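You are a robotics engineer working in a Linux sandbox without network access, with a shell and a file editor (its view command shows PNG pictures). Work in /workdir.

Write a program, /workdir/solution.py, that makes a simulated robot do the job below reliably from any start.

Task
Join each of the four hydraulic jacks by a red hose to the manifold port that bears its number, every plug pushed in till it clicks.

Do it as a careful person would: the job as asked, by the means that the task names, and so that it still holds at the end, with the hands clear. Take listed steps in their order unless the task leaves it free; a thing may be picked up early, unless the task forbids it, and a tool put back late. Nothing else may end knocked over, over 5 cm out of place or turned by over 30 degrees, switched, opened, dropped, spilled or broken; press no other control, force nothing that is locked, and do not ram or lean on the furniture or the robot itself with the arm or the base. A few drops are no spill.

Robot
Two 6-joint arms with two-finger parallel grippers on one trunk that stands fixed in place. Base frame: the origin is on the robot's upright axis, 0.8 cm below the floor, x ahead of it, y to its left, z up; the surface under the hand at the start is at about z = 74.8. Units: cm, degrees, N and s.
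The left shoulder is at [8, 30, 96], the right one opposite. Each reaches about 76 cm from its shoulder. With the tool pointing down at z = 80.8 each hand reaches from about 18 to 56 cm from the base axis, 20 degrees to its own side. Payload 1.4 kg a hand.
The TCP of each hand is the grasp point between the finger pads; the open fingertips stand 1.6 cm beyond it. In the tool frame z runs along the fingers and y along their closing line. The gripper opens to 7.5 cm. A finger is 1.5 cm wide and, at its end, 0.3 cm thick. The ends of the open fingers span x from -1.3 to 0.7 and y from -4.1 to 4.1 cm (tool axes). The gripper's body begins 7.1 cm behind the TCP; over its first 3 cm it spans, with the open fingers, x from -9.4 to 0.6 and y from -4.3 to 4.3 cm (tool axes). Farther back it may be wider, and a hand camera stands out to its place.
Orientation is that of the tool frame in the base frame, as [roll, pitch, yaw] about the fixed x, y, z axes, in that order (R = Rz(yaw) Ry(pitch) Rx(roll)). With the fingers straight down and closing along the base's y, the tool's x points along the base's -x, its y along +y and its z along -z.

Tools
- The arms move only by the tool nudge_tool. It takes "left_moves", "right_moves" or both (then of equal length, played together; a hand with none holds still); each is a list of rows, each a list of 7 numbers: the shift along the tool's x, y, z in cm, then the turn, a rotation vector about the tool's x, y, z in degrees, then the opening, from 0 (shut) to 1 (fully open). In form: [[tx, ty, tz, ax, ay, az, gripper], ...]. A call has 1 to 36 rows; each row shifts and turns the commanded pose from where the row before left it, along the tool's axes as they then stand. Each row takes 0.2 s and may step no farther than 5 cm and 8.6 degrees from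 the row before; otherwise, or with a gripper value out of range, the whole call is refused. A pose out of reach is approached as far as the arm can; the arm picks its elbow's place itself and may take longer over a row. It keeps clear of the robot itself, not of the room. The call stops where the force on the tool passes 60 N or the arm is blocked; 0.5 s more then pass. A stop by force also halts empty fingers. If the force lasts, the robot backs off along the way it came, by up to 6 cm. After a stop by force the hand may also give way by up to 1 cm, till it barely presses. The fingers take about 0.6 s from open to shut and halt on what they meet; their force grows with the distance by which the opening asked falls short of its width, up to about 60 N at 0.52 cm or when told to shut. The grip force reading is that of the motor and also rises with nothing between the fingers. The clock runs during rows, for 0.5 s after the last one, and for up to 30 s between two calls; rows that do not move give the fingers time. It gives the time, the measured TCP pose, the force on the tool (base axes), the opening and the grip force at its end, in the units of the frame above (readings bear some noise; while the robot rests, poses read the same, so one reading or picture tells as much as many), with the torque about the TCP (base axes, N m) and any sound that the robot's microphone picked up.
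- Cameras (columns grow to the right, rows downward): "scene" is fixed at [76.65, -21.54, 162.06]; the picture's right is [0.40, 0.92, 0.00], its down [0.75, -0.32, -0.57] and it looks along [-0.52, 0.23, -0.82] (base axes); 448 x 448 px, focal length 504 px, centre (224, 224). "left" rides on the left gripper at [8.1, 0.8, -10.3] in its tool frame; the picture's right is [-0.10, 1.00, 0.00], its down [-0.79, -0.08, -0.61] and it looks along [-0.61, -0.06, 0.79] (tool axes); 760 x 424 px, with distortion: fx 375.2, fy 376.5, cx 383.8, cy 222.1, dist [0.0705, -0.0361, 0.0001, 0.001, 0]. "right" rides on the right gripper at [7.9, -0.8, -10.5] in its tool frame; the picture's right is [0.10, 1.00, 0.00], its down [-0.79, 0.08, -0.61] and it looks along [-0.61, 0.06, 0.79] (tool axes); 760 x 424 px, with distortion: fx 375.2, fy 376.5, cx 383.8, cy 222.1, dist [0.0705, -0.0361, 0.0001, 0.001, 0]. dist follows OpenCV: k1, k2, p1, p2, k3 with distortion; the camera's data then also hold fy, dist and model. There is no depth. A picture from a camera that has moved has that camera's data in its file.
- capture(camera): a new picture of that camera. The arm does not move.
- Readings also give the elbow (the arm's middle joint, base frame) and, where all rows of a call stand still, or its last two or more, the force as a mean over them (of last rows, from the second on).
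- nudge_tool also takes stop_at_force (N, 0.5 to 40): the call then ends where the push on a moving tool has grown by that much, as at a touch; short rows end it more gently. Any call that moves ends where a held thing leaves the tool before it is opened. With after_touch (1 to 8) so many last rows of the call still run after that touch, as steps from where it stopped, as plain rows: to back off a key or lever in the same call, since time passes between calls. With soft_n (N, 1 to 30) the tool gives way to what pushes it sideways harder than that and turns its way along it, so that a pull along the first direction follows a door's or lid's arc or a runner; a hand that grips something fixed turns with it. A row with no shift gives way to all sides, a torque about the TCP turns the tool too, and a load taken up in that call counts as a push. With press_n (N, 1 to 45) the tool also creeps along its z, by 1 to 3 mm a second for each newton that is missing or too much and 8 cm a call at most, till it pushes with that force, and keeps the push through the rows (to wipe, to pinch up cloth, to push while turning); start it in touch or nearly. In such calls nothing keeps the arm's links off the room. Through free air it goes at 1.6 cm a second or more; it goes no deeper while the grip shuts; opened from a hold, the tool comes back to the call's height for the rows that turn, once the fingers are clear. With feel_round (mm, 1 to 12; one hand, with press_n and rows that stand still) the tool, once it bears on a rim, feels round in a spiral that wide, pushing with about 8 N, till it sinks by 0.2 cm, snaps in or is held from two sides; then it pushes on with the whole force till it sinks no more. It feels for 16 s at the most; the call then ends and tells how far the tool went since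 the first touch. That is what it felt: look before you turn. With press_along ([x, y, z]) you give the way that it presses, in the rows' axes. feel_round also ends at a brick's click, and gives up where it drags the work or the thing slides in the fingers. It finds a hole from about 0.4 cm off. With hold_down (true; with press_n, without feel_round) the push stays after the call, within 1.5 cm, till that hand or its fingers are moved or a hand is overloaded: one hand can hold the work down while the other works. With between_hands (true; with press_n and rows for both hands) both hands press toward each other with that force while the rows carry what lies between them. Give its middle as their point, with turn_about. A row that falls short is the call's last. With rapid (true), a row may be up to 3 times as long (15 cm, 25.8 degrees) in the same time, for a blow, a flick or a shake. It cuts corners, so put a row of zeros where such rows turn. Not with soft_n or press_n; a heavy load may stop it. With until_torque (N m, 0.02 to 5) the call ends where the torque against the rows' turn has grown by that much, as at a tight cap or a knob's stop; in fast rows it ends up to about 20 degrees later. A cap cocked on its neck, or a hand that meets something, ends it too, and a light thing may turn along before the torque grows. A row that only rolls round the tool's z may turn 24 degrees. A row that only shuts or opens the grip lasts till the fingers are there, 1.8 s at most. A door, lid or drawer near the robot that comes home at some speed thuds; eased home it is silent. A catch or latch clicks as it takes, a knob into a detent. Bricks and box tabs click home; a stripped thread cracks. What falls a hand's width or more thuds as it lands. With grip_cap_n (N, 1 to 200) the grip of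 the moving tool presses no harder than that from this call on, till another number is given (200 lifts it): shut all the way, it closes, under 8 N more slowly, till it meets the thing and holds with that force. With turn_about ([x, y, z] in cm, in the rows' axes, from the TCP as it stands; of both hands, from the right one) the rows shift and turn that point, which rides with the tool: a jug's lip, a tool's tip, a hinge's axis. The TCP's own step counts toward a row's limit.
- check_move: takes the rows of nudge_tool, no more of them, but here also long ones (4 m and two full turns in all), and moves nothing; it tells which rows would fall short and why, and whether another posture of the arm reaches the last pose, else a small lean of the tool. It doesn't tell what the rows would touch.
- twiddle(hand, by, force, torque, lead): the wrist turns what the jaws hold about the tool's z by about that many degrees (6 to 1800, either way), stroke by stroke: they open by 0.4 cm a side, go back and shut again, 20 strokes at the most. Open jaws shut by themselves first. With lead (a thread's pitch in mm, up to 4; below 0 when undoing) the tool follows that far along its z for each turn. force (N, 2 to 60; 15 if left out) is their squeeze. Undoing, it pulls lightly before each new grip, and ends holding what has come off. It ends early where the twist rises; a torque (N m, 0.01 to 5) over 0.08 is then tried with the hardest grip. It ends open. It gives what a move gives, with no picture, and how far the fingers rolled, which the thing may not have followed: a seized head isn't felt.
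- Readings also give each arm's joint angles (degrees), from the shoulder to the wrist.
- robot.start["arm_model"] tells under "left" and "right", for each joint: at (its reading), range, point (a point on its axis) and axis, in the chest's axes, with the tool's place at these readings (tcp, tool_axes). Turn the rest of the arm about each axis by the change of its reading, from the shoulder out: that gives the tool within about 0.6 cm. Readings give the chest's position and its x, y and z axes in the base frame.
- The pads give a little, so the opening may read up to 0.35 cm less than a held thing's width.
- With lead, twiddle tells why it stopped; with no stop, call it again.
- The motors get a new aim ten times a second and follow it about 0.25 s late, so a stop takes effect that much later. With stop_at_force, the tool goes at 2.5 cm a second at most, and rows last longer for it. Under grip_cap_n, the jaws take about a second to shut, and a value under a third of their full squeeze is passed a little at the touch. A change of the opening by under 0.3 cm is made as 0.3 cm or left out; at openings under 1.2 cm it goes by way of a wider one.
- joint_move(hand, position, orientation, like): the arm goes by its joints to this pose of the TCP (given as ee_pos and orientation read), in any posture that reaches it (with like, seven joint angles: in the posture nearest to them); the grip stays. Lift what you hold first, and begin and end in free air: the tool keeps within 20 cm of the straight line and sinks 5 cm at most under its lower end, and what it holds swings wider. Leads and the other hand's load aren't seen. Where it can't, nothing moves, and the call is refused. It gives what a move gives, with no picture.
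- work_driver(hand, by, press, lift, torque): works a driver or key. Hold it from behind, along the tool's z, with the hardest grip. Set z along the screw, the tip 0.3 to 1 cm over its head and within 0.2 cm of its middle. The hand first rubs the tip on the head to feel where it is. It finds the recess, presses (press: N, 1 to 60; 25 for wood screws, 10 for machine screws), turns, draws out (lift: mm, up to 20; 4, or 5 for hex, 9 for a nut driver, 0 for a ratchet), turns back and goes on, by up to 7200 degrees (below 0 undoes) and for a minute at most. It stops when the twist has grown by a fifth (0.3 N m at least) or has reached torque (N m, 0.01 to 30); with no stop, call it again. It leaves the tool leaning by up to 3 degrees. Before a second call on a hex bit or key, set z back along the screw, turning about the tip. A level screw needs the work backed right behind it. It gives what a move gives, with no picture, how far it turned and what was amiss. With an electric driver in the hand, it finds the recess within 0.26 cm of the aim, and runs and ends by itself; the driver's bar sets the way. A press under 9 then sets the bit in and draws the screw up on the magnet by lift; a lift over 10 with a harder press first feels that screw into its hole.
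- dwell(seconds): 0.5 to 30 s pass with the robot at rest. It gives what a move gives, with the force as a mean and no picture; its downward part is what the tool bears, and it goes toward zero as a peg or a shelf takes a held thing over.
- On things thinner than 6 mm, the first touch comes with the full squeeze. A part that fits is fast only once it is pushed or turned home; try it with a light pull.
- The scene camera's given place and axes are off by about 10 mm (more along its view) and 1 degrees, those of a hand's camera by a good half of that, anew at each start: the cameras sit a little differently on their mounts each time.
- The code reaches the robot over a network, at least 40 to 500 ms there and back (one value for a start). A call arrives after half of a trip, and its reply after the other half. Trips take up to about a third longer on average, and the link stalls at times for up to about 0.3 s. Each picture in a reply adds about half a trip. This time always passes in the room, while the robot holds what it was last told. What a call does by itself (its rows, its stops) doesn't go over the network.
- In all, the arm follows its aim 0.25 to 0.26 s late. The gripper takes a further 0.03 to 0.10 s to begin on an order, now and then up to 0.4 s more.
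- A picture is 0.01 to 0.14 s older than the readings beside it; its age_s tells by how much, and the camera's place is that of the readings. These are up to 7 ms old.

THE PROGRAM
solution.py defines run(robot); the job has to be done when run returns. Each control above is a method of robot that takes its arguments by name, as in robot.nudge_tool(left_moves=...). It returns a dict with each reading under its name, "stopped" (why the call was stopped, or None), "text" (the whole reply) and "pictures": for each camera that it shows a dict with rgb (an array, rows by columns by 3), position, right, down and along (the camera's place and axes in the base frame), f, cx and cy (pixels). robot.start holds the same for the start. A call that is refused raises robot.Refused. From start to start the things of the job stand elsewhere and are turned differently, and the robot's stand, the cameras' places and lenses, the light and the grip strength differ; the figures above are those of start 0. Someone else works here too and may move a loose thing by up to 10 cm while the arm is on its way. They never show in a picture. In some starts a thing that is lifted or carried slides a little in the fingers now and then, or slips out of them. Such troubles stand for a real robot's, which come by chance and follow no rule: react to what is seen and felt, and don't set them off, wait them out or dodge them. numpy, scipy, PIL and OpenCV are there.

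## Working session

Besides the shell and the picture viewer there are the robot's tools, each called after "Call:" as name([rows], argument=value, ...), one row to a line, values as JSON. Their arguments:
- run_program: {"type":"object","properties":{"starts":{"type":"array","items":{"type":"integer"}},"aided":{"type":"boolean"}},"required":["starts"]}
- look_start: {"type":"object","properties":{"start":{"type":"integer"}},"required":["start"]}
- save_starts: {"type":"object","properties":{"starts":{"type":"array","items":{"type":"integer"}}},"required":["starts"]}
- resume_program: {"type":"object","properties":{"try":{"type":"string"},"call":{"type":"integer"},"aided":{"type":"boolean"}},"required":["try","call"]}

Start 0 reads:
clock: 0.0
left_ee_pos: [39.86, 30.24, 88.41]
left_orientation: [179.6, 0.3, -179.9]
left_ft_force: [0.7, -0.1, -0.4]
left_torque: [-0.01, 0.01, -0.04]
left_width: 7.49
left_grip_force: 0.0
left_joint angles: [-0.2, 26.9, 0.0, 93.2, 59.6, 90.4, -0.1]
left_elbow: [20.0, 30.0, 119.5]
right_ee_pos: [39.07, -30.26, 88.39]
right_orientation: [-179.6, -1.7, 180.0]
right_ft_force: [-0.3, -0.2, -0.6]
right_torque: [-0.02, 0.04, -0.02]
right_width: 7.49
right_grip_force: 0.1
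right_joint angles: [-0.2, 27.1, 0.0, 93.3, 61.3, 90.4, -0.2]
right_elbow: [20.01, -30.1, 119.49]
chest position: [-0.0, -0.0, 96.0]
chest axes: [[1.0, 0.0, 0.0], [0.0, 1.0, 0.0], [0.0, 0.0, 1.0]]
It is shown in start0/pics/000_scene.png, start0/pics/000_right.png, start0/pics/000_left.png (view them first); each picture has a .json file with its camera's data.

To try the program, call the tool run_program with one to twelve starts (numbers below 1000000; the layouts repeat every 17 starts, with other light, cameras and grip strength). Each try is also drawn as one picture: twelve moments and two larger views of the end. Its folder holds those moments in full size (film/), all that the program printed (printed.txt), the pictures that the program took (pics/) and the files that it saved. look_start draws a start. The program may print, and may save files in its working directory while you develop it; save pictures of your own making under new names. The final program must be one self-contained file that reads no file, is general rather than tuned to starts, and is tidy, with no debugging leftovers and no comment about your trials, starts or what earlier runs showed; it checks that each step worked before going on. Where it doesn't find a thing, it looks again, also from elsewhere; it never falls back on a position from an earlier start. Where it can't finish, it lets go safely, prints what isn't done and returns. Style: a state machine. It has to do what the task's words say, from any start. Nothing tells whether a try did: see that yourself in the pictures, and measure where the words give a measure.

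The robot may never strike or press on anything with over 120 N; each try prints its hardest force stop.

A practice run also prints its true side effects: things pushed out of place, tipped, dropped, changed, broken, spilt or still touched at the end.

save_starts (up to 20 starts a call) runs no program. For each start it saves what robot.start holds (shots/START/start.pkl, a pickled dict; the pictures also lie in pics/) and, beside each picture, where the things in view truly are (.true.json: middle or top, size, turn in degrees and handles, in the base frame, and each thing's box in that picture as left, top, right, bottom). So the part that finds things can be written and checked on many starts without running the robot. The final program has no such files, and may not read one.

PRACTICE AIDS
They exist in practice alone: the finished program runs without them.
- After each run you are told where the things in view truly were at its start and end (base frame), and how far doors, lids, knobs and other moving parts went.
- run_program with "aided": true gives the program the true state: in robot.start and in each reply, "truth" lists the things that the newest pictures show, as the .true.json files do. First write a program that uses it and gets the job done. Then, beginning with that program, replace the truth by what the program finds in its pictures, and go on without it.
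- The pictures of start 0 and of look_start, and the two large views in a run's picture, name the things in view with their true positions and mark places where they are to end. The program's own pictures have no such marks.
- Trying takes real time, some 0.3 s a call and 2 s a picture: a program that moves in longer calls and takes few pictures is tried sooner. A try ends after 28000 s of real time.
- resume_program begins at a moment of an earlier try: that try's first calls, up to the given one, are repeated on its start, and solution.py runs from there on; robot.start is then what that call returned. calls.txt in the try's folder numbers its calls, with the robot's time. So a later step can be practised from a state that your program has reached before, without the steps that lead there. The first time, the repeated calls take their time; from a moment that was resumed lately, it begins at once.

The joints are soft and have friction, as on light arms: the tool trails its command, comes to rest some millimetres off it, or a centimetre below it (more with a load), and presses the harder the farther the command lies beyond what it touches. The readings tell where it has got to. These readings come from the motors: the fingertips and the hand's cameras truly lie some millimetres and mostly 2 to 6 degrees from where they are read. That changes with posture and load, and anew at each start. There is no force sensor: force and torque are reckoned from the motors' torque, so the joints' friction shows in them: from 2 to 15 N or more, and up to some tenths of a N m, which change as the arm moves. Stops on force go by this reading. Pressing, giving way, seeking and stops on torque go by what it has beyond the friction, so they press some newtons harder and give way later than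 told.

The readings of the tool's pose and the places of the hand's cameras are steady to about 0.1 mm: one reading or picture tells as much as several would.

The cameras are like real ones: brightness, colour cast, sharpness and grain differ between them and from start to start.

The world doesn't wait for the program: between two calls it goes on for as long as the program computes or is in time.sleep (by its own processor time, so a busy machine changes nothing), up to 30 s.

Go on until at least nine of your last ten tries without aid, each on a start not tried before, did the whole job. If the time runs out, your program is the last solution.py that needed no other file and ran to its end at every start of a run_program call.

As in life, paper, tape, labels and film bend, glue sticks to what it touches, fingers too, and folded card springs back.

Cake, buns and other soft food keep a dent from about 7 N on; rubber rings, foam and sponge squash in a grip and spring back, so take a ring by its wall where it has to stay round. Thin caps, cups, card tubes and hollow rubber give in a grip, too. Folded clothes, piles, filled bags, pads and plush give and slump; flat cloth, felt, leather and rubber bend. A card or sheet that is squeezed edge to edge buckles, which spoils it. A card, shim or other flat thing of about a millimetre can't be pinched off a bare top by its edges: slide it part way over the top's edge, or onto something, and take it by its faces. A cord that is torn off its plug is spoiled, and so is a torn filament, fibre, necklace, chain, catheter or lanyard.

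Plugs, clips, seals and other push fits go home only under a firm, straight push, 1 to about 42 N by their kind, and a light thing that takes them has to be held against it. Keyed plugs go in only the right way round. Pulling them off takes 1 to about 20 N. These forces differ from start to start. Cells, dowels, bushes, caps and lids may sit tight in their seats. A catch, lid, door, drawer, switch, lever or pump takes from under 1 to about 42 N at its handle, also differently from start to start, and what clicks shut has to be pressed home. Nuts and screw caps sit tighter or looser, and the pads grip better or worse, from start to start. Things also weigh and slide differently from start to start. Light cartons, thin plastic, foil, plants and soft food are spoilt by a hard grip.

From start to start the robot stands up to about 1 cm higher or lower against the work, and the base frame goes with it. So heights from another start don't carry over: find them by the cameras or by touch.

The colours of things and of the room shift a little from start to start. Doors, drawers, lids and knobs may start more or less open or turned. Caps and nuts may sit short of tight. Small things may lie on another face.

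```bash
cd /workdir; ls -laR . | head -50; cat start0/pics/*.json; nproc; python3 -V; pip list 2>/dev/null
```

```text
.:
total 16
drwxr-xr-x  4 agent agent 4096 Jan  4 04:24 .
drwxr-xr-x 22 root  root  4096 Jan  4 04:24 ..
drwxr-xr-x  2 agent agent 4096 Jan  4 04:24 pics
drwxr-xr-x  3 agent agent 4096 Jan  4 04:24 start0

./pics:
total 8
drwxr-xr-x 2 agent agent 4096 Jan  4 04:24 .
drwxr-xr-x 4 agent agent 4096 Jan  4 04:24 ..

./start0:
total 12
drwxr-xr-x 3 agent agent 4096 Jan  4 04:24 .
drwxr-xr-x 4 agent agent 4096 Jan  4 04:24 ..
drwxr-xr-x 2 agent agent 4096 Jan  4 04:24 pics

./start0/pics:
total 1096
drwxr-xr-x 2 agent agent   4096 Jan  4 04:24 .
drwxr-xr-x 3 agent agent   4096 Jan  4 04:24 ..
-rw-r--r-- 1 agent agent    273 Jan  1  1970 000_left.json
-rw-r--r-- 1 agent agent 365984 Jan  1  1970 000_left.png
-rw-r--r-- 1 agent agent    271 Jan  1  1970 000_right.json
-rw-r--r-- 1 agent agent 390745 Jan  1  1970 000_right.png
-rw-r--r-- 1 agent agent    196 Jan  1  1970 000_scene.json
-rw-r--r-- 1 agent agent 336080 Jan  1  1970 000_scene.png
{"position": [31.82, 30.89, 98.68], "right": [0.0961, 0.9953, 0.0073], "down": [0.7838, -0.0802, 0.6157], "along": [0.6135, -0.0534, -0.7879], "f": 375.2, "cx": 383.8, "cy": 222.1, "fy": 376.5, "dist": [0.0705, -0.0361, 0.0001, 0.001, 0], "model": "radial", "age_s": 0.041}{"position": [31.42, -30.88, 99.04], "right": [-0.0973, 0.9953, -0.0027], "down": [0.805, 0.0802, 0.5877], "along": [0.5852, 0.055, -0.809], "f": 375.2, "cx": 383.8, "cy": 222.1, "fy": 376.5, "dist": [0.0705, -0.0361, 0.0001, 0.001, 0], "model": "radial", "age_s": 0.033}{"position": [76.65, -21.54, 162.06], "right": [0.3957, 0.9184, 0.0], "down": [0.7541, -0.3249, -0.5708], "along": [-0.5242, 0.2259, -0.8211], "f": 504.5, "cx": 224.0, "cy": 224.0, "age_s":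 0.073}2
Python 3.13.15
```

View /workdir/start0/pics/000_scene.png

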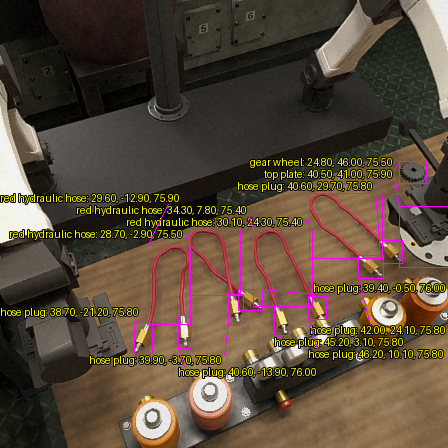

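View /workdir/start0/pics/000_right.png

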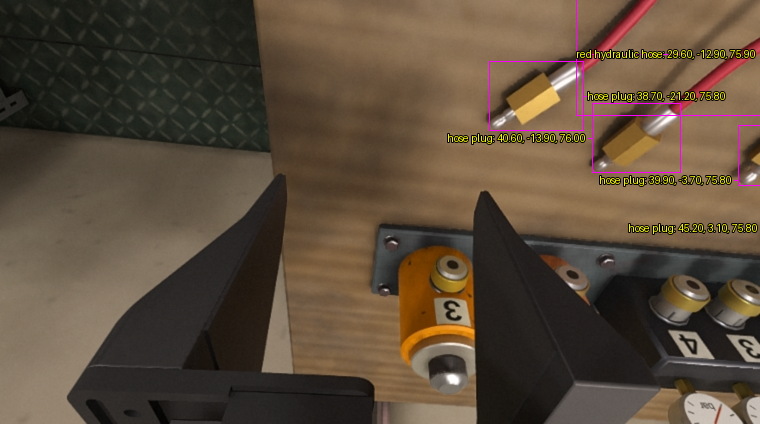

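View /workdir/start0/pics/000_left.png

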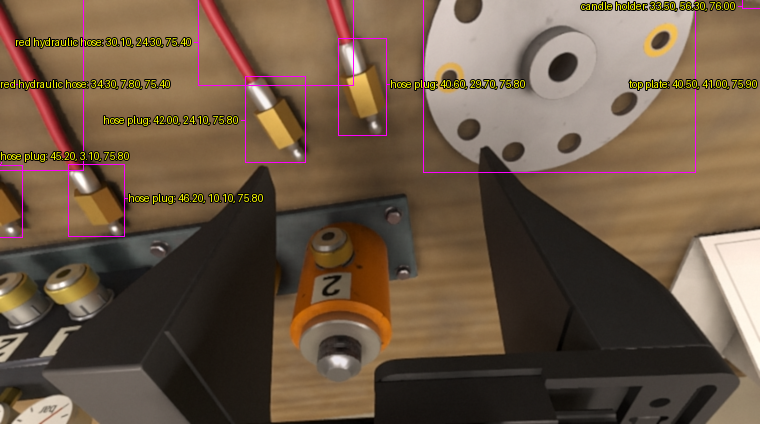

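Call:
save_starts(starts=[0,1,2,3,4,5,6,7,8,9,10,11,12,13,14,15,16])

```text
shots/0: start.pkl, pics/000_scene.true.json, pics/000_right.true.json, pics/000_left.true.json
shots/1: start.pkl, pics/000_scene.true.json, pics/000_right.true.json, pics/000_left.true.json
shots/2: start.pkl, pics/000_scene.true.json, pics/000_right.true.json, pics/000_left.true.json
shots/3: start.pkl, pics/000_scene.true.json, pics/000_right.true.json, pics/000_left.true.json
shots/4: start.pkl, pics/000_scene.true.json, pics/000_right.true.json, pics/000_left.true.json
shots/5: start.pkl, pics/000_scene.true.json, pics/000_right.true.json, pics/000_left.true.json
shots/6: start.pkl, pics/000_scene.true.json, pics/000_right.true.json, pics/000_left.true.json
shots/7: start.pkl, pics/000_scene.true.json, pics/000_right.true.json, pics/000_left.true.json
shots/8: start.pkl, pics/000_scene.true.json, pics/000_right.true.json, pics/000_left.true.json
shots/9: start.pkl, pics/000_scene.true.json, pics/000_right.true.json, pics/000_left.true.json
shots/10: start.pkl, pics/000_scene.true.json, pics/000_right.true.json, pics/000_left.true.json
shots/11: start.pkl, pics/000_scene.true.json, pics/000_right.true.json, pics/000_left.true.json
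shots/12: start.pkl, pics/000_scene.true.json, pics/000_right.true.json, pics/000_left.true.json
shots/13: start.pkl, pics/000_scene.true.json, pics/000_right.true.json, pics/000_left.true.json
shots/14: start.pkl, pics/000_scene.true.json, pics/000_right.true.json, pics/000_left.true.json
shots/15: start.pkl, pics/000_scene.true.json, pics/000_right.true.json, pics/000_left.true.json
shots/16: start.pkl, pics/000_scene.true.json, pics/000_right.true.json, pics/000_left.true.json
```

```bash
cd /workdir; ls -R shots | head -40; ls pics | head; python3 -c "
import numpy, scipy, cv2, PIL; print(numpy.__version__, scipy.__version__, cv2.__version__, PIL.__version__)"; free -g; python3 -c "import matplotlib; print(matplotlib.__version__)"; python3 -c "import torch"; python3 -c "import sklearn"; which gcc g++ cc
```

```text
shots:
0
1
10
11
12
13
14
15
16
2
3
4
5
6
7
8
9

shots/0:
pics
start.pkl

shots/0/pics:
000_left.json
000_left.png
000_left.true.json
000_right.json
000_right.png
000_right.true.json
000_scene.json
000_scene.png
000_scene.true.json

shots/1:
pics
start.pkl

shots/1/pics:
000_left.json
2.3.5 1.16.1 4.12.0 12.3.0
               total        used        free      shared  buff/cache   available
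Mem:               3           0           3           0           0           3
Swap:              0           0           0Traceback (most recent call last):
  File "<string>", line 1, in <module>
    import matplotlib; print(matplotlib.__version__)
    ^^^^^^^^^^^^^^^^^
ModuleNotFoundError: No module named 'matplotlib'
Traceback (most recent call last):
  File "<string>", line 1, in <module>
    import torch
ModuleNotFoundError: No module named 'torch'
Traceback (most recent call last):
  File "<string>", line 1, in <module>
    import sklearn
ModuleNotFoundError: No module named 'sklearn'
which: no gcc in (/usr/local/sbin:/usr/local/bin:/usr/sbin:/usr/bin:/sbin:/bin)
which: no g++ in (/usr/local/sbin:/usr/local/bin:/usr/sbin:/usr/bin:/sbin:/bin)
which: no cc in (/usr/local/sbin:/usr/local/bin:/usr/sbin:/usr/bin:/sbin:/bin)
```

```bash
cd /workdir; python3 -c "
import json,pickle
for c in ['scene','left','right']:
    print(c); 
    d=json.load(open(f'shots/0/pics/000_{c}.true.json'))
    if isinstance(d,list):
        for e in d: print(e)
    else: print(d)
s=pickle.load(open('shots/0/start.pkl','rb'))
for k,v in s.items():
    if k=='pictures':
        for c,p in v.items(): print(c,{a:(b if a!='rgb' else b.shape) for a,b in p.items()})
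    else: print(k,v)
"
```

```text
scene
{'time_s': 0.0, 'things': [{'name': 'red hydraulic hose', 'centre': [30.1, 24.3, 75.4], 'corners': [[38.1, 29.3, 75.8], [22.4, 24.8, 75.2], [23.9, 20.9, 75.2], [39.5, 23.4, 75.8]], 'top_z': 75.8, 'box': [309, 193, 382, 258]}, {'name': 'hose plug', 'centre': [42.0, 24.1, 75.8], 'size': [2.2, 1.9, 5.6], 'yaw': -74.0, 'tilt': 90, 'foot_top_z': [74.8, 76.7], 'box': [358, 255, 383, 278]}, {'name': 'hose plug', 'centre': [40.6, 29.7, 75.8], 'size': [2.2, 1.9, 5.6], 'yaw': -80.0, 'tilt': 90, 'foot_top_z': [74.8, 76.7], 'box': [379, 240, 402, 263]}, {'name': 'red hydraulic hose', 'centre': [34.3, 7.8, 75.4], 'corners': [[27.2, 10.9, 75.2], [27.2, 6.7, 75.2], [42.7, 3.5, 75.8], [43.6, 10.2, 75.8]], 'top_z': 75.8, 'box': [253, 229, 312, 306]}, {'name': 'hose plug', 'centre': [45.2, 3.1, 75.8], 'size': [2.2, 1.9, 5.6], 'yaw': -99.0, 'tilt': 90, 'foot_top_z': [74.8, 76.7], 'box': [274, 305, 289, 335]}, {'name': 'hose plug', 'centre': [46.2, 10.1, 75.8], 'size': [2.2, 1.9, 5.6], 'yaw': -93.0, 'tilt': 90, 'foot_top_z': [74.8, 76.7], 'box': [308, 296, 326, 319]}, {'name': 'red hydraulic hose', 'centre': [28.7, -2.9, 75.5], 'corners': [[37.0, -1.4, 75.5], [21.6, -2.1, 75.3], [22.3, -5.9, 75.2], [37.4, -3.2, 75.8]], 'top_z': 76.1, 'box': [189, 229, 240, 295]}, {'name': 'hose plug', 'centre': [39.4, -0.5, 76.0], 'size': [2.2, 1.9, 5.6], 'yaw': 112.0, 'tilt': 99, 'foot_top_z': [74.6, 77.3], 'box': [238, 289, 262, 310]}, {'name': 'hose plug', 'centre': [39.9, -3.7, 75.8], 'size': [2.2, 1.9, 5.6], 'yaw': 78.0, 'tilt': 90, 'foot_top_z': [74.8, 76.8], 'box': [228, 294, 243, 323]}, {'name': 'red hydraulic hose', 'centre': [29.6, -12.9, 75.9], 'corners': [[24.6, -7.8, 75.4], [23.3, -12.6, 75.3], [36.8, -19.4, 75.8], [38.1, -13.2, 76.7]], 'top_z': 78.0, 'box':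 [147, 245, 190, 324]}, {'name': 'hose plug', 'centre': [40.6, -13.9, 76.0], 'size': [2.2, 1.9, 5.6], 'yaw': -105.0, 'tilt': 76, 'foot_top_z': [74.4, 77.7], 'box': [178, 315, 191, 348]}, {'name': 'hose plug', 'centre': [38.7, -21.2, 75.8], 'size': [2.2, 1.9, 5.6], 'yaw': -132.0, 'tilt': 90, 'foot_top_z': [74.8, 76.7], 'box': [134, 323, 152, 353]}, {'name': 'top plate', 'centre': [40.5, 41.0, 75.9], 'size': [15.0, 15.0, 2.2], 'yaw': -88.0, 'tilt': 0, 'foot_top_z': [74.8, 77.0], 'box': [399, 206, 448, 267]}, {'name': 'gear wheel', 'centre': [24.8, 46.0, 75.5], 'size': [5.4, 5.4, 1.4], 'yaw': -68.0, 'tilt': 0, 'foot_top_z': [74.8, 76.2], 'box': [399, 161, 426, 183]}, {'name': 'candle holder', 'centre': [33.5, 56.3, 76.0], 'size': [10.4, 10.4, 2.4], 'yaw': -88.0, 'tilt': 0, 'foot_top_z': [74.8, 77.2]}]}
left
{'time_s': 0.0, 'things': [{'name': 'red hydraulic hose', 'centre': [30.1, 24.3, 75.4], 'corners': [[38.1, 29.3, 75.8], [22.4, 24.8, 75.2], [23.9, 20.9, 75.2], [39.5, 23.4, 75.8]], 'top_z': 75.8, 'box': [198, -2, 353, 85]}, {'name': 'hose plug', 'centre': [42.0, 24.1, 75.8], 'size': [2.2, 1.9, 5.6], 'yaw': -74.0, 'tilt': 90, 'foot_top_z': [74.8, 76.7], 'box': [245, 76, 305, 162]}, {'name': 'hose plug', 'centre': [40.6, 29.7, 75.8], 'size': [2.2, 1.9, 5.6], 'yaw': -80.0, 'tilt': 90, 'foot_top_z': [74.8, 76.7], 'box': [338, 38, 386, 135]}, {'name': 'red hydraulic hose', 'centre': [34.3, 7.8, 75.4], 'corners': [[27.2, 10.9, 75.2], [27.2, 6.7, 75.2], [42.7, 3.5, 75.8], [43.6, 10.2, 75.8]], 'top_z': 75.8, 'box': [-20, -3, 83, 170]}, {'name': 'hose plug', 'centre': [45.2, 3.1, 75.8], 'size': [2.2, 1.9, 5.6], 'yaw': -99.0, 'tilt': 90, 'foot_top_z': [74.8, 76.7], 'box': [-20, 165, 22, 237]}, {'name': 'hose plug', 'centre': [46.2, 10.1, 75.8], 'size': [2.2, 1.9, 5.6], 'yaw': -93.0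, 'tilt': 90, 'foot_top_z': [74.8, 76.7], 'box': [68, 164, 124, 236]}, {'name': 'red hydraulic hose', 'centre': [28.7, -2.9, 75.5], 'corners': [[37.0, -1.4, 75.5], [21.6, -2.1, 75.3], [22.3, -5.9, 75.2], [37.4, -3.2, 75.8]], 'top_z': 76.1}, {'name': 'hose plug', 'centre': [39.4, -0.5, 76.0], 'size': [2.2, 1.9, 5.6], 'yaw': 112.0, 'tilt': 99, 'foot_top_z': [74.6, 77.3]}, {'name': 'hose plug', 'centre': [39.9, -3.7, 75.8], 'size': [2.2, 1.9, 5.6], 'yaw': 78.0, 'tilt': 90, 'foot_top_z': [74.8, 76.8]}, {'name': 'red hydraulic hose', 'centre': [29.6, -12.9, 75.9], 'corners': [[24.6, -7.8, 75.4], [23.3, -12.6, 75.3], [36.8, -19.4, 75.8], [38.1, -13.2, 76.7]], 'top_z': 78.0}, {'name': 'hose plug', 'centre': [40.6, -13.9, 76.0], 'size': [2.2, 1.9, 5.6], 'yaw': -105.0, 'tilt': 76, 'foot_top_z': [74.4, 77.7]}, {'name': 'hose plug', 'centre': [38.7, -21.2, 75.8], 'size': [2.2, 1.9, 5.6], 'yaw': -132.0, 'tilt': 90, 'foot_top_z': [74.8, 76.7]}, {'name': 'top plate', 'centre': [40.5, 41.0, 75.9], 'size': [15.0, 15.0, 2.2], 'yaw': -88.0, 'tilt': 0, 'foot_top_z': [74.8, 77.0], 'box': [423, -4, 695, 172]}, {'name': 'gear wheel', 'centre': [24.8, 46.0, 75.5], 'size': [5.4, 5.4, 1.4], 'yaw': -68.0, 'tilt': 0, 'foot_top_z': [74.8, 76.2]}, {'name': 'candle holder', 'centre': [33.5, 56.3, 76.0], 'size': [10.4, 10.4, 2.4], 'yaw': -88.0, 'tilt': 0, 'foot_top_z': [74.8, 77.2], 'box': [742, -4, 788, 8]}]}
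right
{'time_s': 0.0, 'things': [{'name': 'red hydraulic hose', 'centre': [30.1, 24.3, 75.4], 'corners': [[38.1, 29.3, 75.8], [22.4, 24.8, 75.2], [23.9, 20.9, 75.2], [39.5, 23.4, 75.8]], 'top_z': 75.8}, {'name': 'hose plug', 'centre': [42.0, 24.1, 75.8], 'size': [2.2, 1.9, 5.6], 'yaw': -74.0, 'tilt': 90, 'foot_top_z': [74.8, 76.7]}, {'name': 'hose plug', 'centre': [40.6, 29.7, 75.8], 'size': [2.2, 1.9, 5.6], 'yaw': -80.0, 'tilt': 90, 'foot_top_z': [74.8, 76.7]}, {'name': 'red hydraulic hose', 'centre': [34.3, 7.8, 75.4], 'corners': [[27.2, 10.9, 75.2], [27.2, 6.7, 75.2], [42.7, 3.5, 75.8], [43.6, 10.2, 75.8]], 'top_z': 75.8}, {'name': 'hose plug', 'centre': [45.2, 3.1, 75.8], 'size': [2.2, 1.9, 5.6], 'yaw': -99.0, 'tilt': 90, 'foot_top_z': [74.8, 76.7], 'box': [769, 212, 790, 249]}, {'name': 'hose plug', 'centre': [46.2, 10.1, 75.8], 'size': [2.2, 1.9, 5.6], 'yaw': -93.0, 'tilt': 90, 'foot_top_z': [74.8, 76.7]}, {'name': 'red hydraulic hose', 'centre': [28.7, -2.9, 75.5], 'corners': [[37.0, -1.4, 75.5], [21.6, -2.1, 75.3], [22.3, -5.9, 75.2], [37.4, -3.2, 75.8]], 'top_z': 76.1}, {'name': 'hose plug', 'centre': [39.4, -0.5, 76.0], 'size': [2.2, 1.9, 5.6], 'yaw': 112.0, 'tilt': 99, 'foot_top_z': [74.6, 77.3]}, {'name': 'hose plug', 'centre': [39.9, -3.7, 75.8], 'size': [2.2, 1.9, 5.6], 'yaw': 78.0, 'tilt': 90, 'foot_top_z': [74.8, 76.8], 'box': [738, 125, 790, 185]}, {'name': 'red hydraulic hose', 'centre': [29.6, -12.9, 75.9], 'corners': [[24.6, -7.8, 75.4], [23.3, -12.6, 75.3], [36.8, -19.4, 75.8], [38.1, -13.2, 76.7]], 'top_z': 78.0, 'box': [576, -3, 790, 115]}, {'name': 'hose plug', 'centre': [40.6, -13.9, 76.0], 'size': [2.2, 1.9, 5.6], 'yaw': -105.0, 'tilt': 76, 'foot_top_z': [74.4, 77.7], 'box': [592, 103, 680, 172]}, {'name': 'hose plug', 'centre': [38.7, -21.2, 75.8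], 'size': [2.2, 1.9, 5.6], 'yaw': -132.0, 'tilt': 90, 'foot_top_z': [74.8, 76.7], 'box': [489, 61, 583, 130]}, {'name': 'top plate', 'centre': [40.5, 41.0, 75.9], 'size': [15.0, 15.0, 2.2], 'yaw': -88.0, 'tilt': 0, 'foot_top_z': [74.8, 77.0]}, {'name': 'gear wheel', 'centre': [24.8, 46.0, 75.5], 'size': [5.4, 5.4, 1.4], 'yaw': -68.0, 'tilt': 0, 'foot_top_z': [74.8, 76.2]}, {'name': 'candle holder', 'centre': [33.5, 56.3, 76.0], 'size': [10.4, 10.4, 2.4], 'yaw': -88.0, 'tilt': 0, 'foot_top_z': [74.8, 77.2]}]}
stopped None
text clock: 0.0
left_ee_pos: [39.86, 30.24, 88.41]
left_orientation: [179.6, 0.3, -179.9]
left_ft_force: [0.7, -0.1, -0.4]
left_torque: [-0.01, 0.01, -0.04]
left_width: 7.49
left_grip_force: 0.0
left_joint angles: [-0.2, 26.9, 0.0, 93.2, 59.6, 90.4, -0.1]
left_elbow: [20.0, 30.0, 119.5]
right_ee_pos: [39.07, -30.26, 88.39]
right_orientation: [-179.6, -1.7, 180.0]
right_ft_force: [-0.3, -0.2, -0.6]
right_torque: [-0.02, 0.04, -0.02]
right_width: 7.49
right_grip_force: 0.1
right_joint angles: [-0.2, 27.1, 0.0, 93.3, 61.3, 90.4, -0.2]
right_elbow: [20.01, -30.1, 119.49]
chest position: [-0.0, -0.0, 96.0]
chest axes: [[1.0, 0.0, 0.0], [0.0, 1.0, 0.0], [0.0, 0.0, 1.0]]
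clock 0.0
left_ee_pos [39.86, 30.24, 88.41]
left_orientation [179.6, 0.3, -179.9]
left_ft_force [0.7, -0.1, -0.4]
left_torque [-0.01, 0.01, -0.04]
left_width 7.49
left_grip_force 0.0
left_joint angles [-0.2, 26.9, 0.0, 93.2, 59.6, 90.4, -0.1]
left_elbow [20.0, 30.0, 119.5]
right_ee_pos [39.07, -30.26, 88.39]
right_orientation [-179.6, -1.7, 180.0]
right_ft_force [-0.3, -0.2, -0.6]
right_torque [-0.02, 0.04, -0.02]
right_width 7.49
right_grip_force 0.1
right_joint angles [-0.2, 27.1, 0.0, 93.3, 61.3, 90.4, -0.2]
right_elbow [20.01, -30.1, 119.49]
chest position [-0.0, -0.0, 96.0]
chest axes [[1.0, 0.0, 0.0], [0.0, 1.0, 0.0], [0.0, 0.0, 1.0]]
scene {'position': array([ 76.65, -21.54, 162.06]), 'right': array([0.3957, 0.9184, 0.    ]), 'down': array([ 0.7541, -0.3249, -0.5708]), 'along': array([-0.5242,  0.2259, -0.8211]), 'f': 504.5, 'cx': 224.0, 'cy': 224.0, 'age_s': 0.073, 'rgb': (448, 448, 3)}
right {'position': array([ 31.42, -30.88,  99.04]), 'right': array([-0.0973,  0.9953, -0.0027]), 'down': array([0.805 , 0.0802, 0.5877]), 'along': array([ 0.5852,  0.055 , -0.809 ]), 'f': 375.2, 'cx': 383.8, 'cy': 222.1, 'fy': 376.5, 'dist': array([ 0.0705, -0.0361,  0.0001,  0.001 ,  0.    ]), 'model': 'radial', 'age_s': 0.033, 'rgb': (424, 760, 3)}
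left {'position': array([31.82, 30.89, 98.68]), 'right': array([0.0961, 0.9953, 0.0073]), 'down': array([ 0.7838, -0.0802,  0.6157]), 'along': array([ 0.6135, -0.0534, -0.7879]), 'f': 375.2, 'cx': 383.8, 'cy': 222.1, 'fy': 376.5, 'dist': array([ 0.0705, -0.0361,  0.0001,  0.001 ,  0.    ]), 'model': 'radial', 'age_s': 0.041, 'rgb': (424, 760, 3)}
arm_model {'left': {'at': [-0.2, 26.92, 0.0, 93.16, 59.64, 90.35, -0.14], 'range': [[-148.0, 173.0], [-88.0, 118.0], [0.0, 0.0], [2.0, 175.0], [-88.0, 88.0], [2.0, 178.0], [-118.0, 118.0]], 'point': [[6.0, 30.0, -4.09], [8.0, 30.0, 0.0], [8.0, 30.0, 0.0], [19.95, 30.05, 23.54], [44.16, 30.13, 16.45], [48.14, 30.15, 9.07], [44.21, 30.16, 5.52]], 'axis': [[0.0, 0.0, -1.0], [-0.0035, 1.0, 0.0], [0.0, 0.0, 0.0], [-0.0035, 1.0, 0.0], [-0.0035, 1.0, 0.0], [1.0, 0.0035, 0.0048], [-0.0048, -0.0062, 1.0]], 'slides': [False, False, False, False, False, False, False], 'tcp': [39.87, 30.23, -7.6], 'tool_axes': [[-1.0, -0.001, -0.0048], [-0.001, 1.0, 0.0062], [0.0048, 0.0062, -1.0]]}, 'right': {'at': [-0.22, 27.12, 0.0, 93.27, 61.33, 90.38, -0.17], 'range': [[-148.0, 173.0], [-88.0, 118.0], [0.0, 0.0], [2.0, 175.0], [-88.0, 88.0], [2.0, 178.0], [-118.0, 118.0]], 'point': [[6.0, -30.0, -4.09], [8.0, -30.01, 0.0], [8.0, -30.01, 0.0], [20.04, -30.05, 23.5], [44.2, -30.14, 16.28], [47.93, -30.16, 8.76], [43.88, -30.17, 5.35]], 'axis': [[0.0, 0.0, 1.0], [0.0038, 1.0, 0.0], [0.0, 0.0, 0.0], [0.0038, 1.0, 0.0], [0.0038, 1.0, 0.0], [-0.9995, 0.0038, 0.0301], [-0.0301, -0.0065, -0.9995]], 'slides': [False, False, False, False, False, False, False], 'tcp': [39.08, -30.25, -7.61], 'tool_axes': [[-0.9995, 0.0008, 0.0301], [0.0006, 1.0, -0.0065], [-0.0301, -0.0065, -0.9995]]}}
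```

```bash
cd /workdir; mkdir -p v; python3 -c "
import cv2,numpy as np
ims=[cv2.imread(f'shots/{i}/pics/000_scene.png') for i in range(17)]
for k in range(2):
    a=ims[k*9:k*9+9]
    while len(a)<9: a.append(a[0]*0)
    cv2.imwrite(f'v/sc{k}.png',np.vstack([np.hstack(a[r*3:r*3+3]) for r in range(3)]))
"
```

```text
(no output)
```

View /workdir/v/sc0.png

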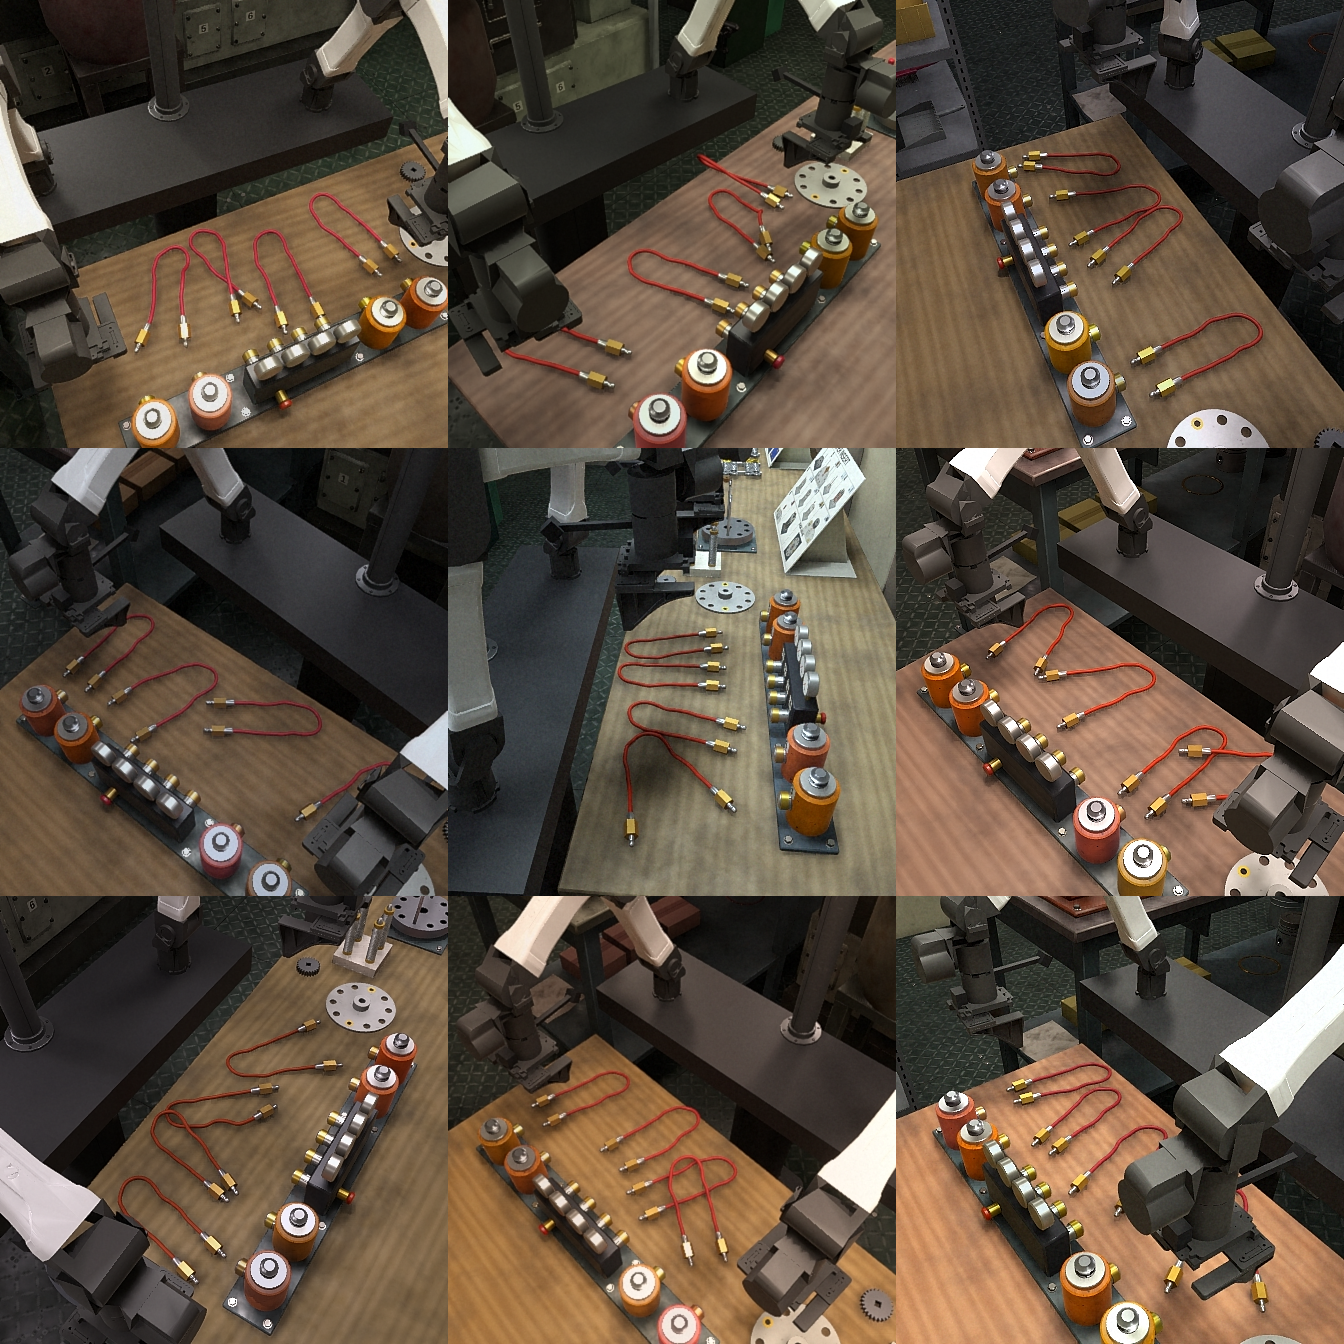

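View /workdir/v/sc1.png

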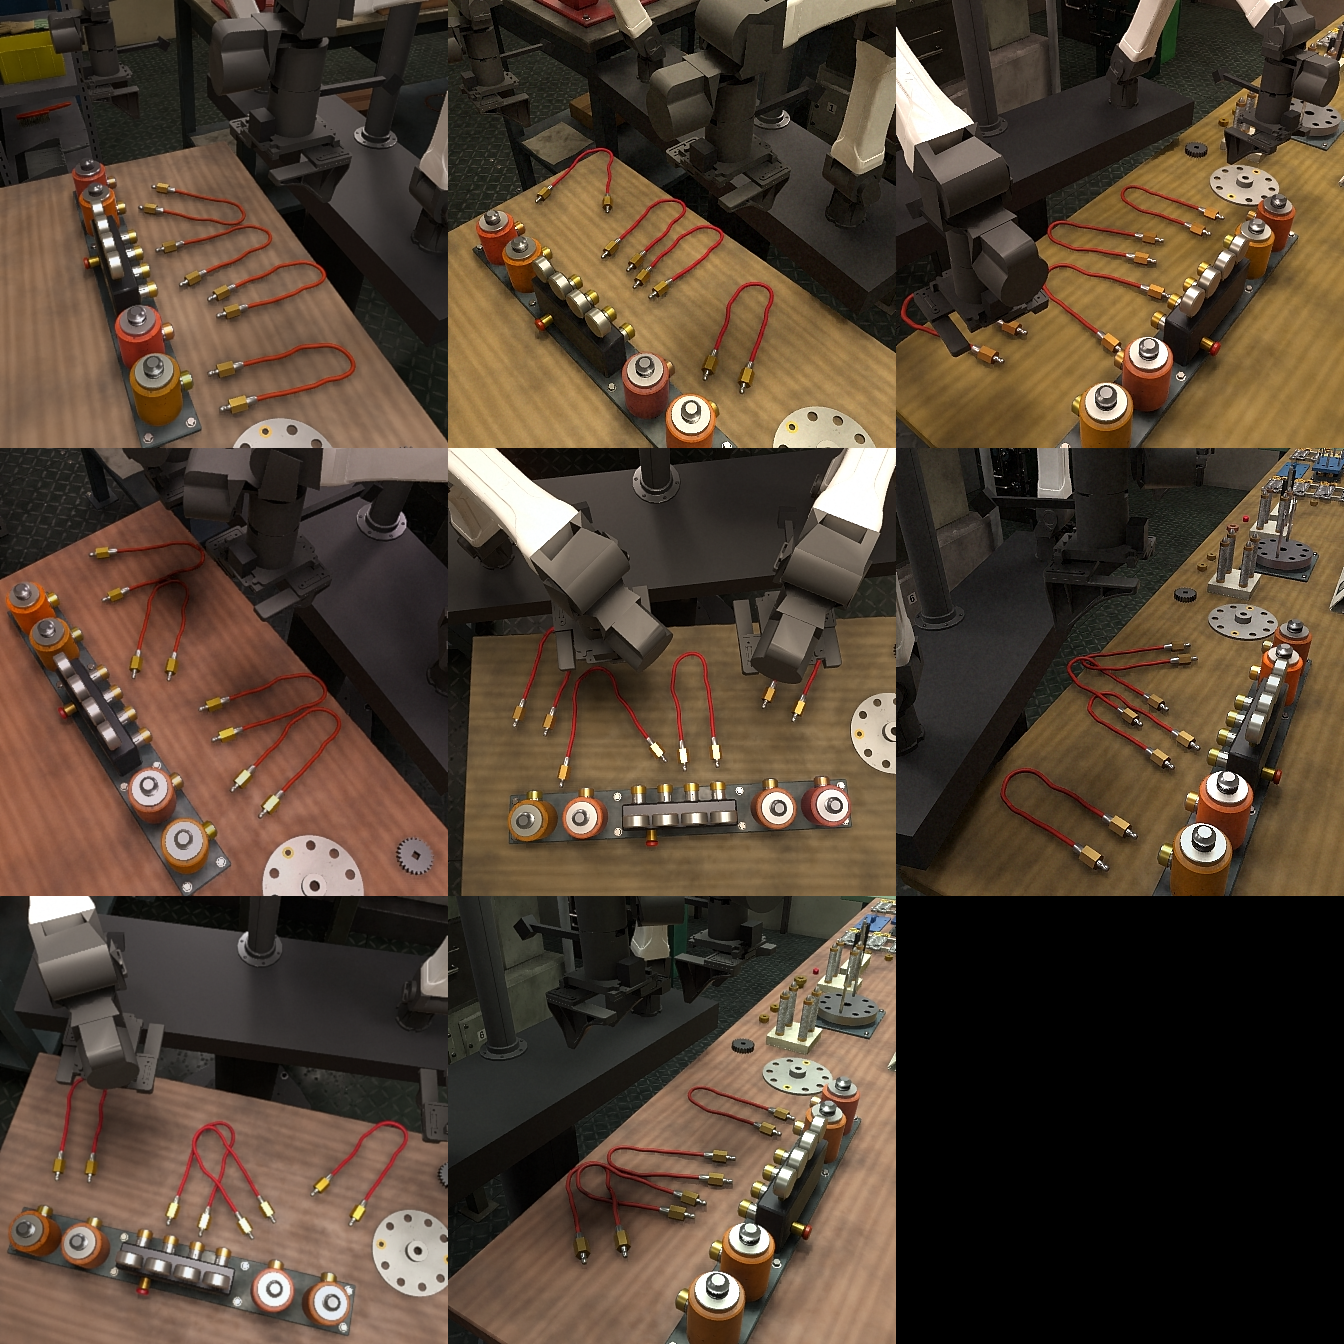

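```bash
cd /workdir; python3 -c "
import cv2,numpy as np
for k in range(3):
    rows=[]
    for i in range(k*6,min(17,k*6+6)):
        rows.append(np.hstack([cv2.imread(f'shots/{i}/pics/000_{c}.png') for c in ('right','left')]))
    im=np.vstack(rows)
    cv2.imwrite(f'v/h{k}.png',cv2.resize(im,None,fx=0.75,fy=0.75,interpolation=cv2.INTER_AREA))
import pickle
for i in range(17):
    s=pickle.load(open(f'shots/{i}/start.pkl','rb'))
    print(i,s['left_ee_pos'],s['left_orientation'],s['right_ee_pos'],s['right_orientation'],s['chest position'], s['pictures']['left']['f'],s['pictures']['left']['rgb'].shape, s['pictures']['scene']['position'], s['pictures']['scene']['f'])
"
```

```text
0 [39.86, 30.24, 88.41] [179.6, 0.3, -179.9] [39.07, -30.26, 88.39] [-179.6, -1.7, 180.0] [-0.0, -0.0, 96.0] 375.2 (424, 760, 3) [ 76.65 -21.54 162.06] 504.5
1 [39.81, 29.79, 88.34] [-179.6, 0.0, 179.6] [39.84, -29.98, 88.35] [-179.7, 0.1, -179.7] [-0.02, -0.01, 95.99] 375.2 (424, 760, 3) [ 86.03 -39.14 145.81] 520.2
2 [30.72, 30.03, 102.8] [-179.6, 0.2, 180.0] [29.65, -15.24, 102.93] [179.9, 0.1, -179.8] [0.0, -0.02, 96.0] 375.2 (424, 760, 3) [ 69.9   45.68 151.56] 503.0
3 [39.79, 30.18, 88.37] [-180.0, 0.0, 180.0] [39.77, -30.24, 88.34] [-179.5, -0.1, -180.0] [-0.0, -0.01, 96.0] 375.2 (424, 760, 3) [ 69.97  30.58 164.42] 519.9
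4 [29.81, 14.95, 102.4] [-179.8, -0.1, -180.0] [25.52, -9.84, 102.36] [-179.6, 0.1, -179.9] [0.0, 0.01, 96.0] 375.2 (424, 760, 3) [ 33.9  -69.21 140.29] 509.1
5 [39.95, 30.28, 88.39] [179.6, 0.3, -179.9] [39.9, -30.0, 88.32] [-179.7, 0.2, -179.6] [0.02, -0.01, 96.0] 375.2 (424, 760, 3) [ 78.97  38.61 151.73] 542.7
6 [31.96, 30.83, 102.58] [-179.5, -0.7, 179.5] [39.91, -30.03, 88.36] [179.7, 0.3, 179.9] [-0.01, -0.01, 96.0] 375.2 (424, 760, 3) [ 63.28 -39.34 160.4 ] 553.8
7 [39.85, 29.87, 88.38] [179.5, 0.2, 179.3] [39.81, -30.0, 88.34] [-179.6, 0.0, -179.6] [-0.02, 0.01, 96.01] 375.2 (424, 760, 3) [ 71.81  30.39 162.37] 492.7
8 [39.82, 29.82, 88.37] [179.4, 0.1, 179.2] [39.83, -30.12, 88.32] [-179.7, 0.0, -179.8] [-0.0, -0.01, 96.01] 375.2 (424, 760, 3) [ 73.45  54.5  145.6 ] 534.2
9 [29.19, 26.42, 103.09] [-179.6, -0.1, 180.0] [39.81, -29.96, 88.35] [-179.7, -0.1, -179.6] [0.01, 0.01, 96.0] 375.2 (424, 760, 3) [ 61.98  71.51 141.9 ] 500.2
10 [28.96, 27.04, 102.5] [179.8, 0.3, -179.9] [39.74, -30.22, 88.31] [-179.7, -0.1, -180.0] [-0.02, 0.0, 96.01] 375.2 (424, 760, 3) [ 68.7   62.61 147.99] 511.6
11 [39.77, 30.0, 88.39] [179.6, -0.1, 179.6] [40.15, -30.22, 88.33] [-179.6, 0.8, 180.0] [-0.0, -0.0, 95.99] 375.2 (424, 760, 3) [ 85.32 -46.89 142.02] 524.4
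12 [24.87, 11.0, 101.94] [-179.5, -0.2, 179.8] [25.75, -9.4, 101.91] [179.9, 0.4, -179.9] [-0.0, 0.01, 96.0] 375.2 (424, 760, 3) [ 55.71  43.71 160.37] 545.3
13 [30.11, 14.07, 102.03] [179.9, -0.6, 180.0] [25.65, -9.59, 102.01] [179.9, 0.3, -179.9] [-0.01, 0.01, 96.02] 375.2 (424, 760, 3) [ 54.24  -3.57 173.91] 543.2
14 [30.2, 29.94, 102.83] [179.6, -1.4, 179.4] [27.55, -19.02, 102.86] [-179.9, 0.3, -179.9] [0.01, -0.01, 96.01] 375.2 (424, 760, 3) [ 47.57 -73.91 135.43] 522.2
15 [30.19, 29.96, 103.02] [-179.5, -1.3, 179.8] [29.25, -16.62, 103.02] [179.9, 0.7, -179.9] [-0.01, 0.0, 96.01] 375.2 (424, 760, 3) [ 63.91   1.38 172.39] 534.8
16 [30.1, 14.45, 102.58] [-179.6, 0.1, -180.0] [26.37, -7.28, 102.42] [-179.8, 0.3, -179.9] [-0.01, 0.0, 96.01] 375.2 (424, 760, 3) [ 73.39 -53.37 135.29] 534.7
```

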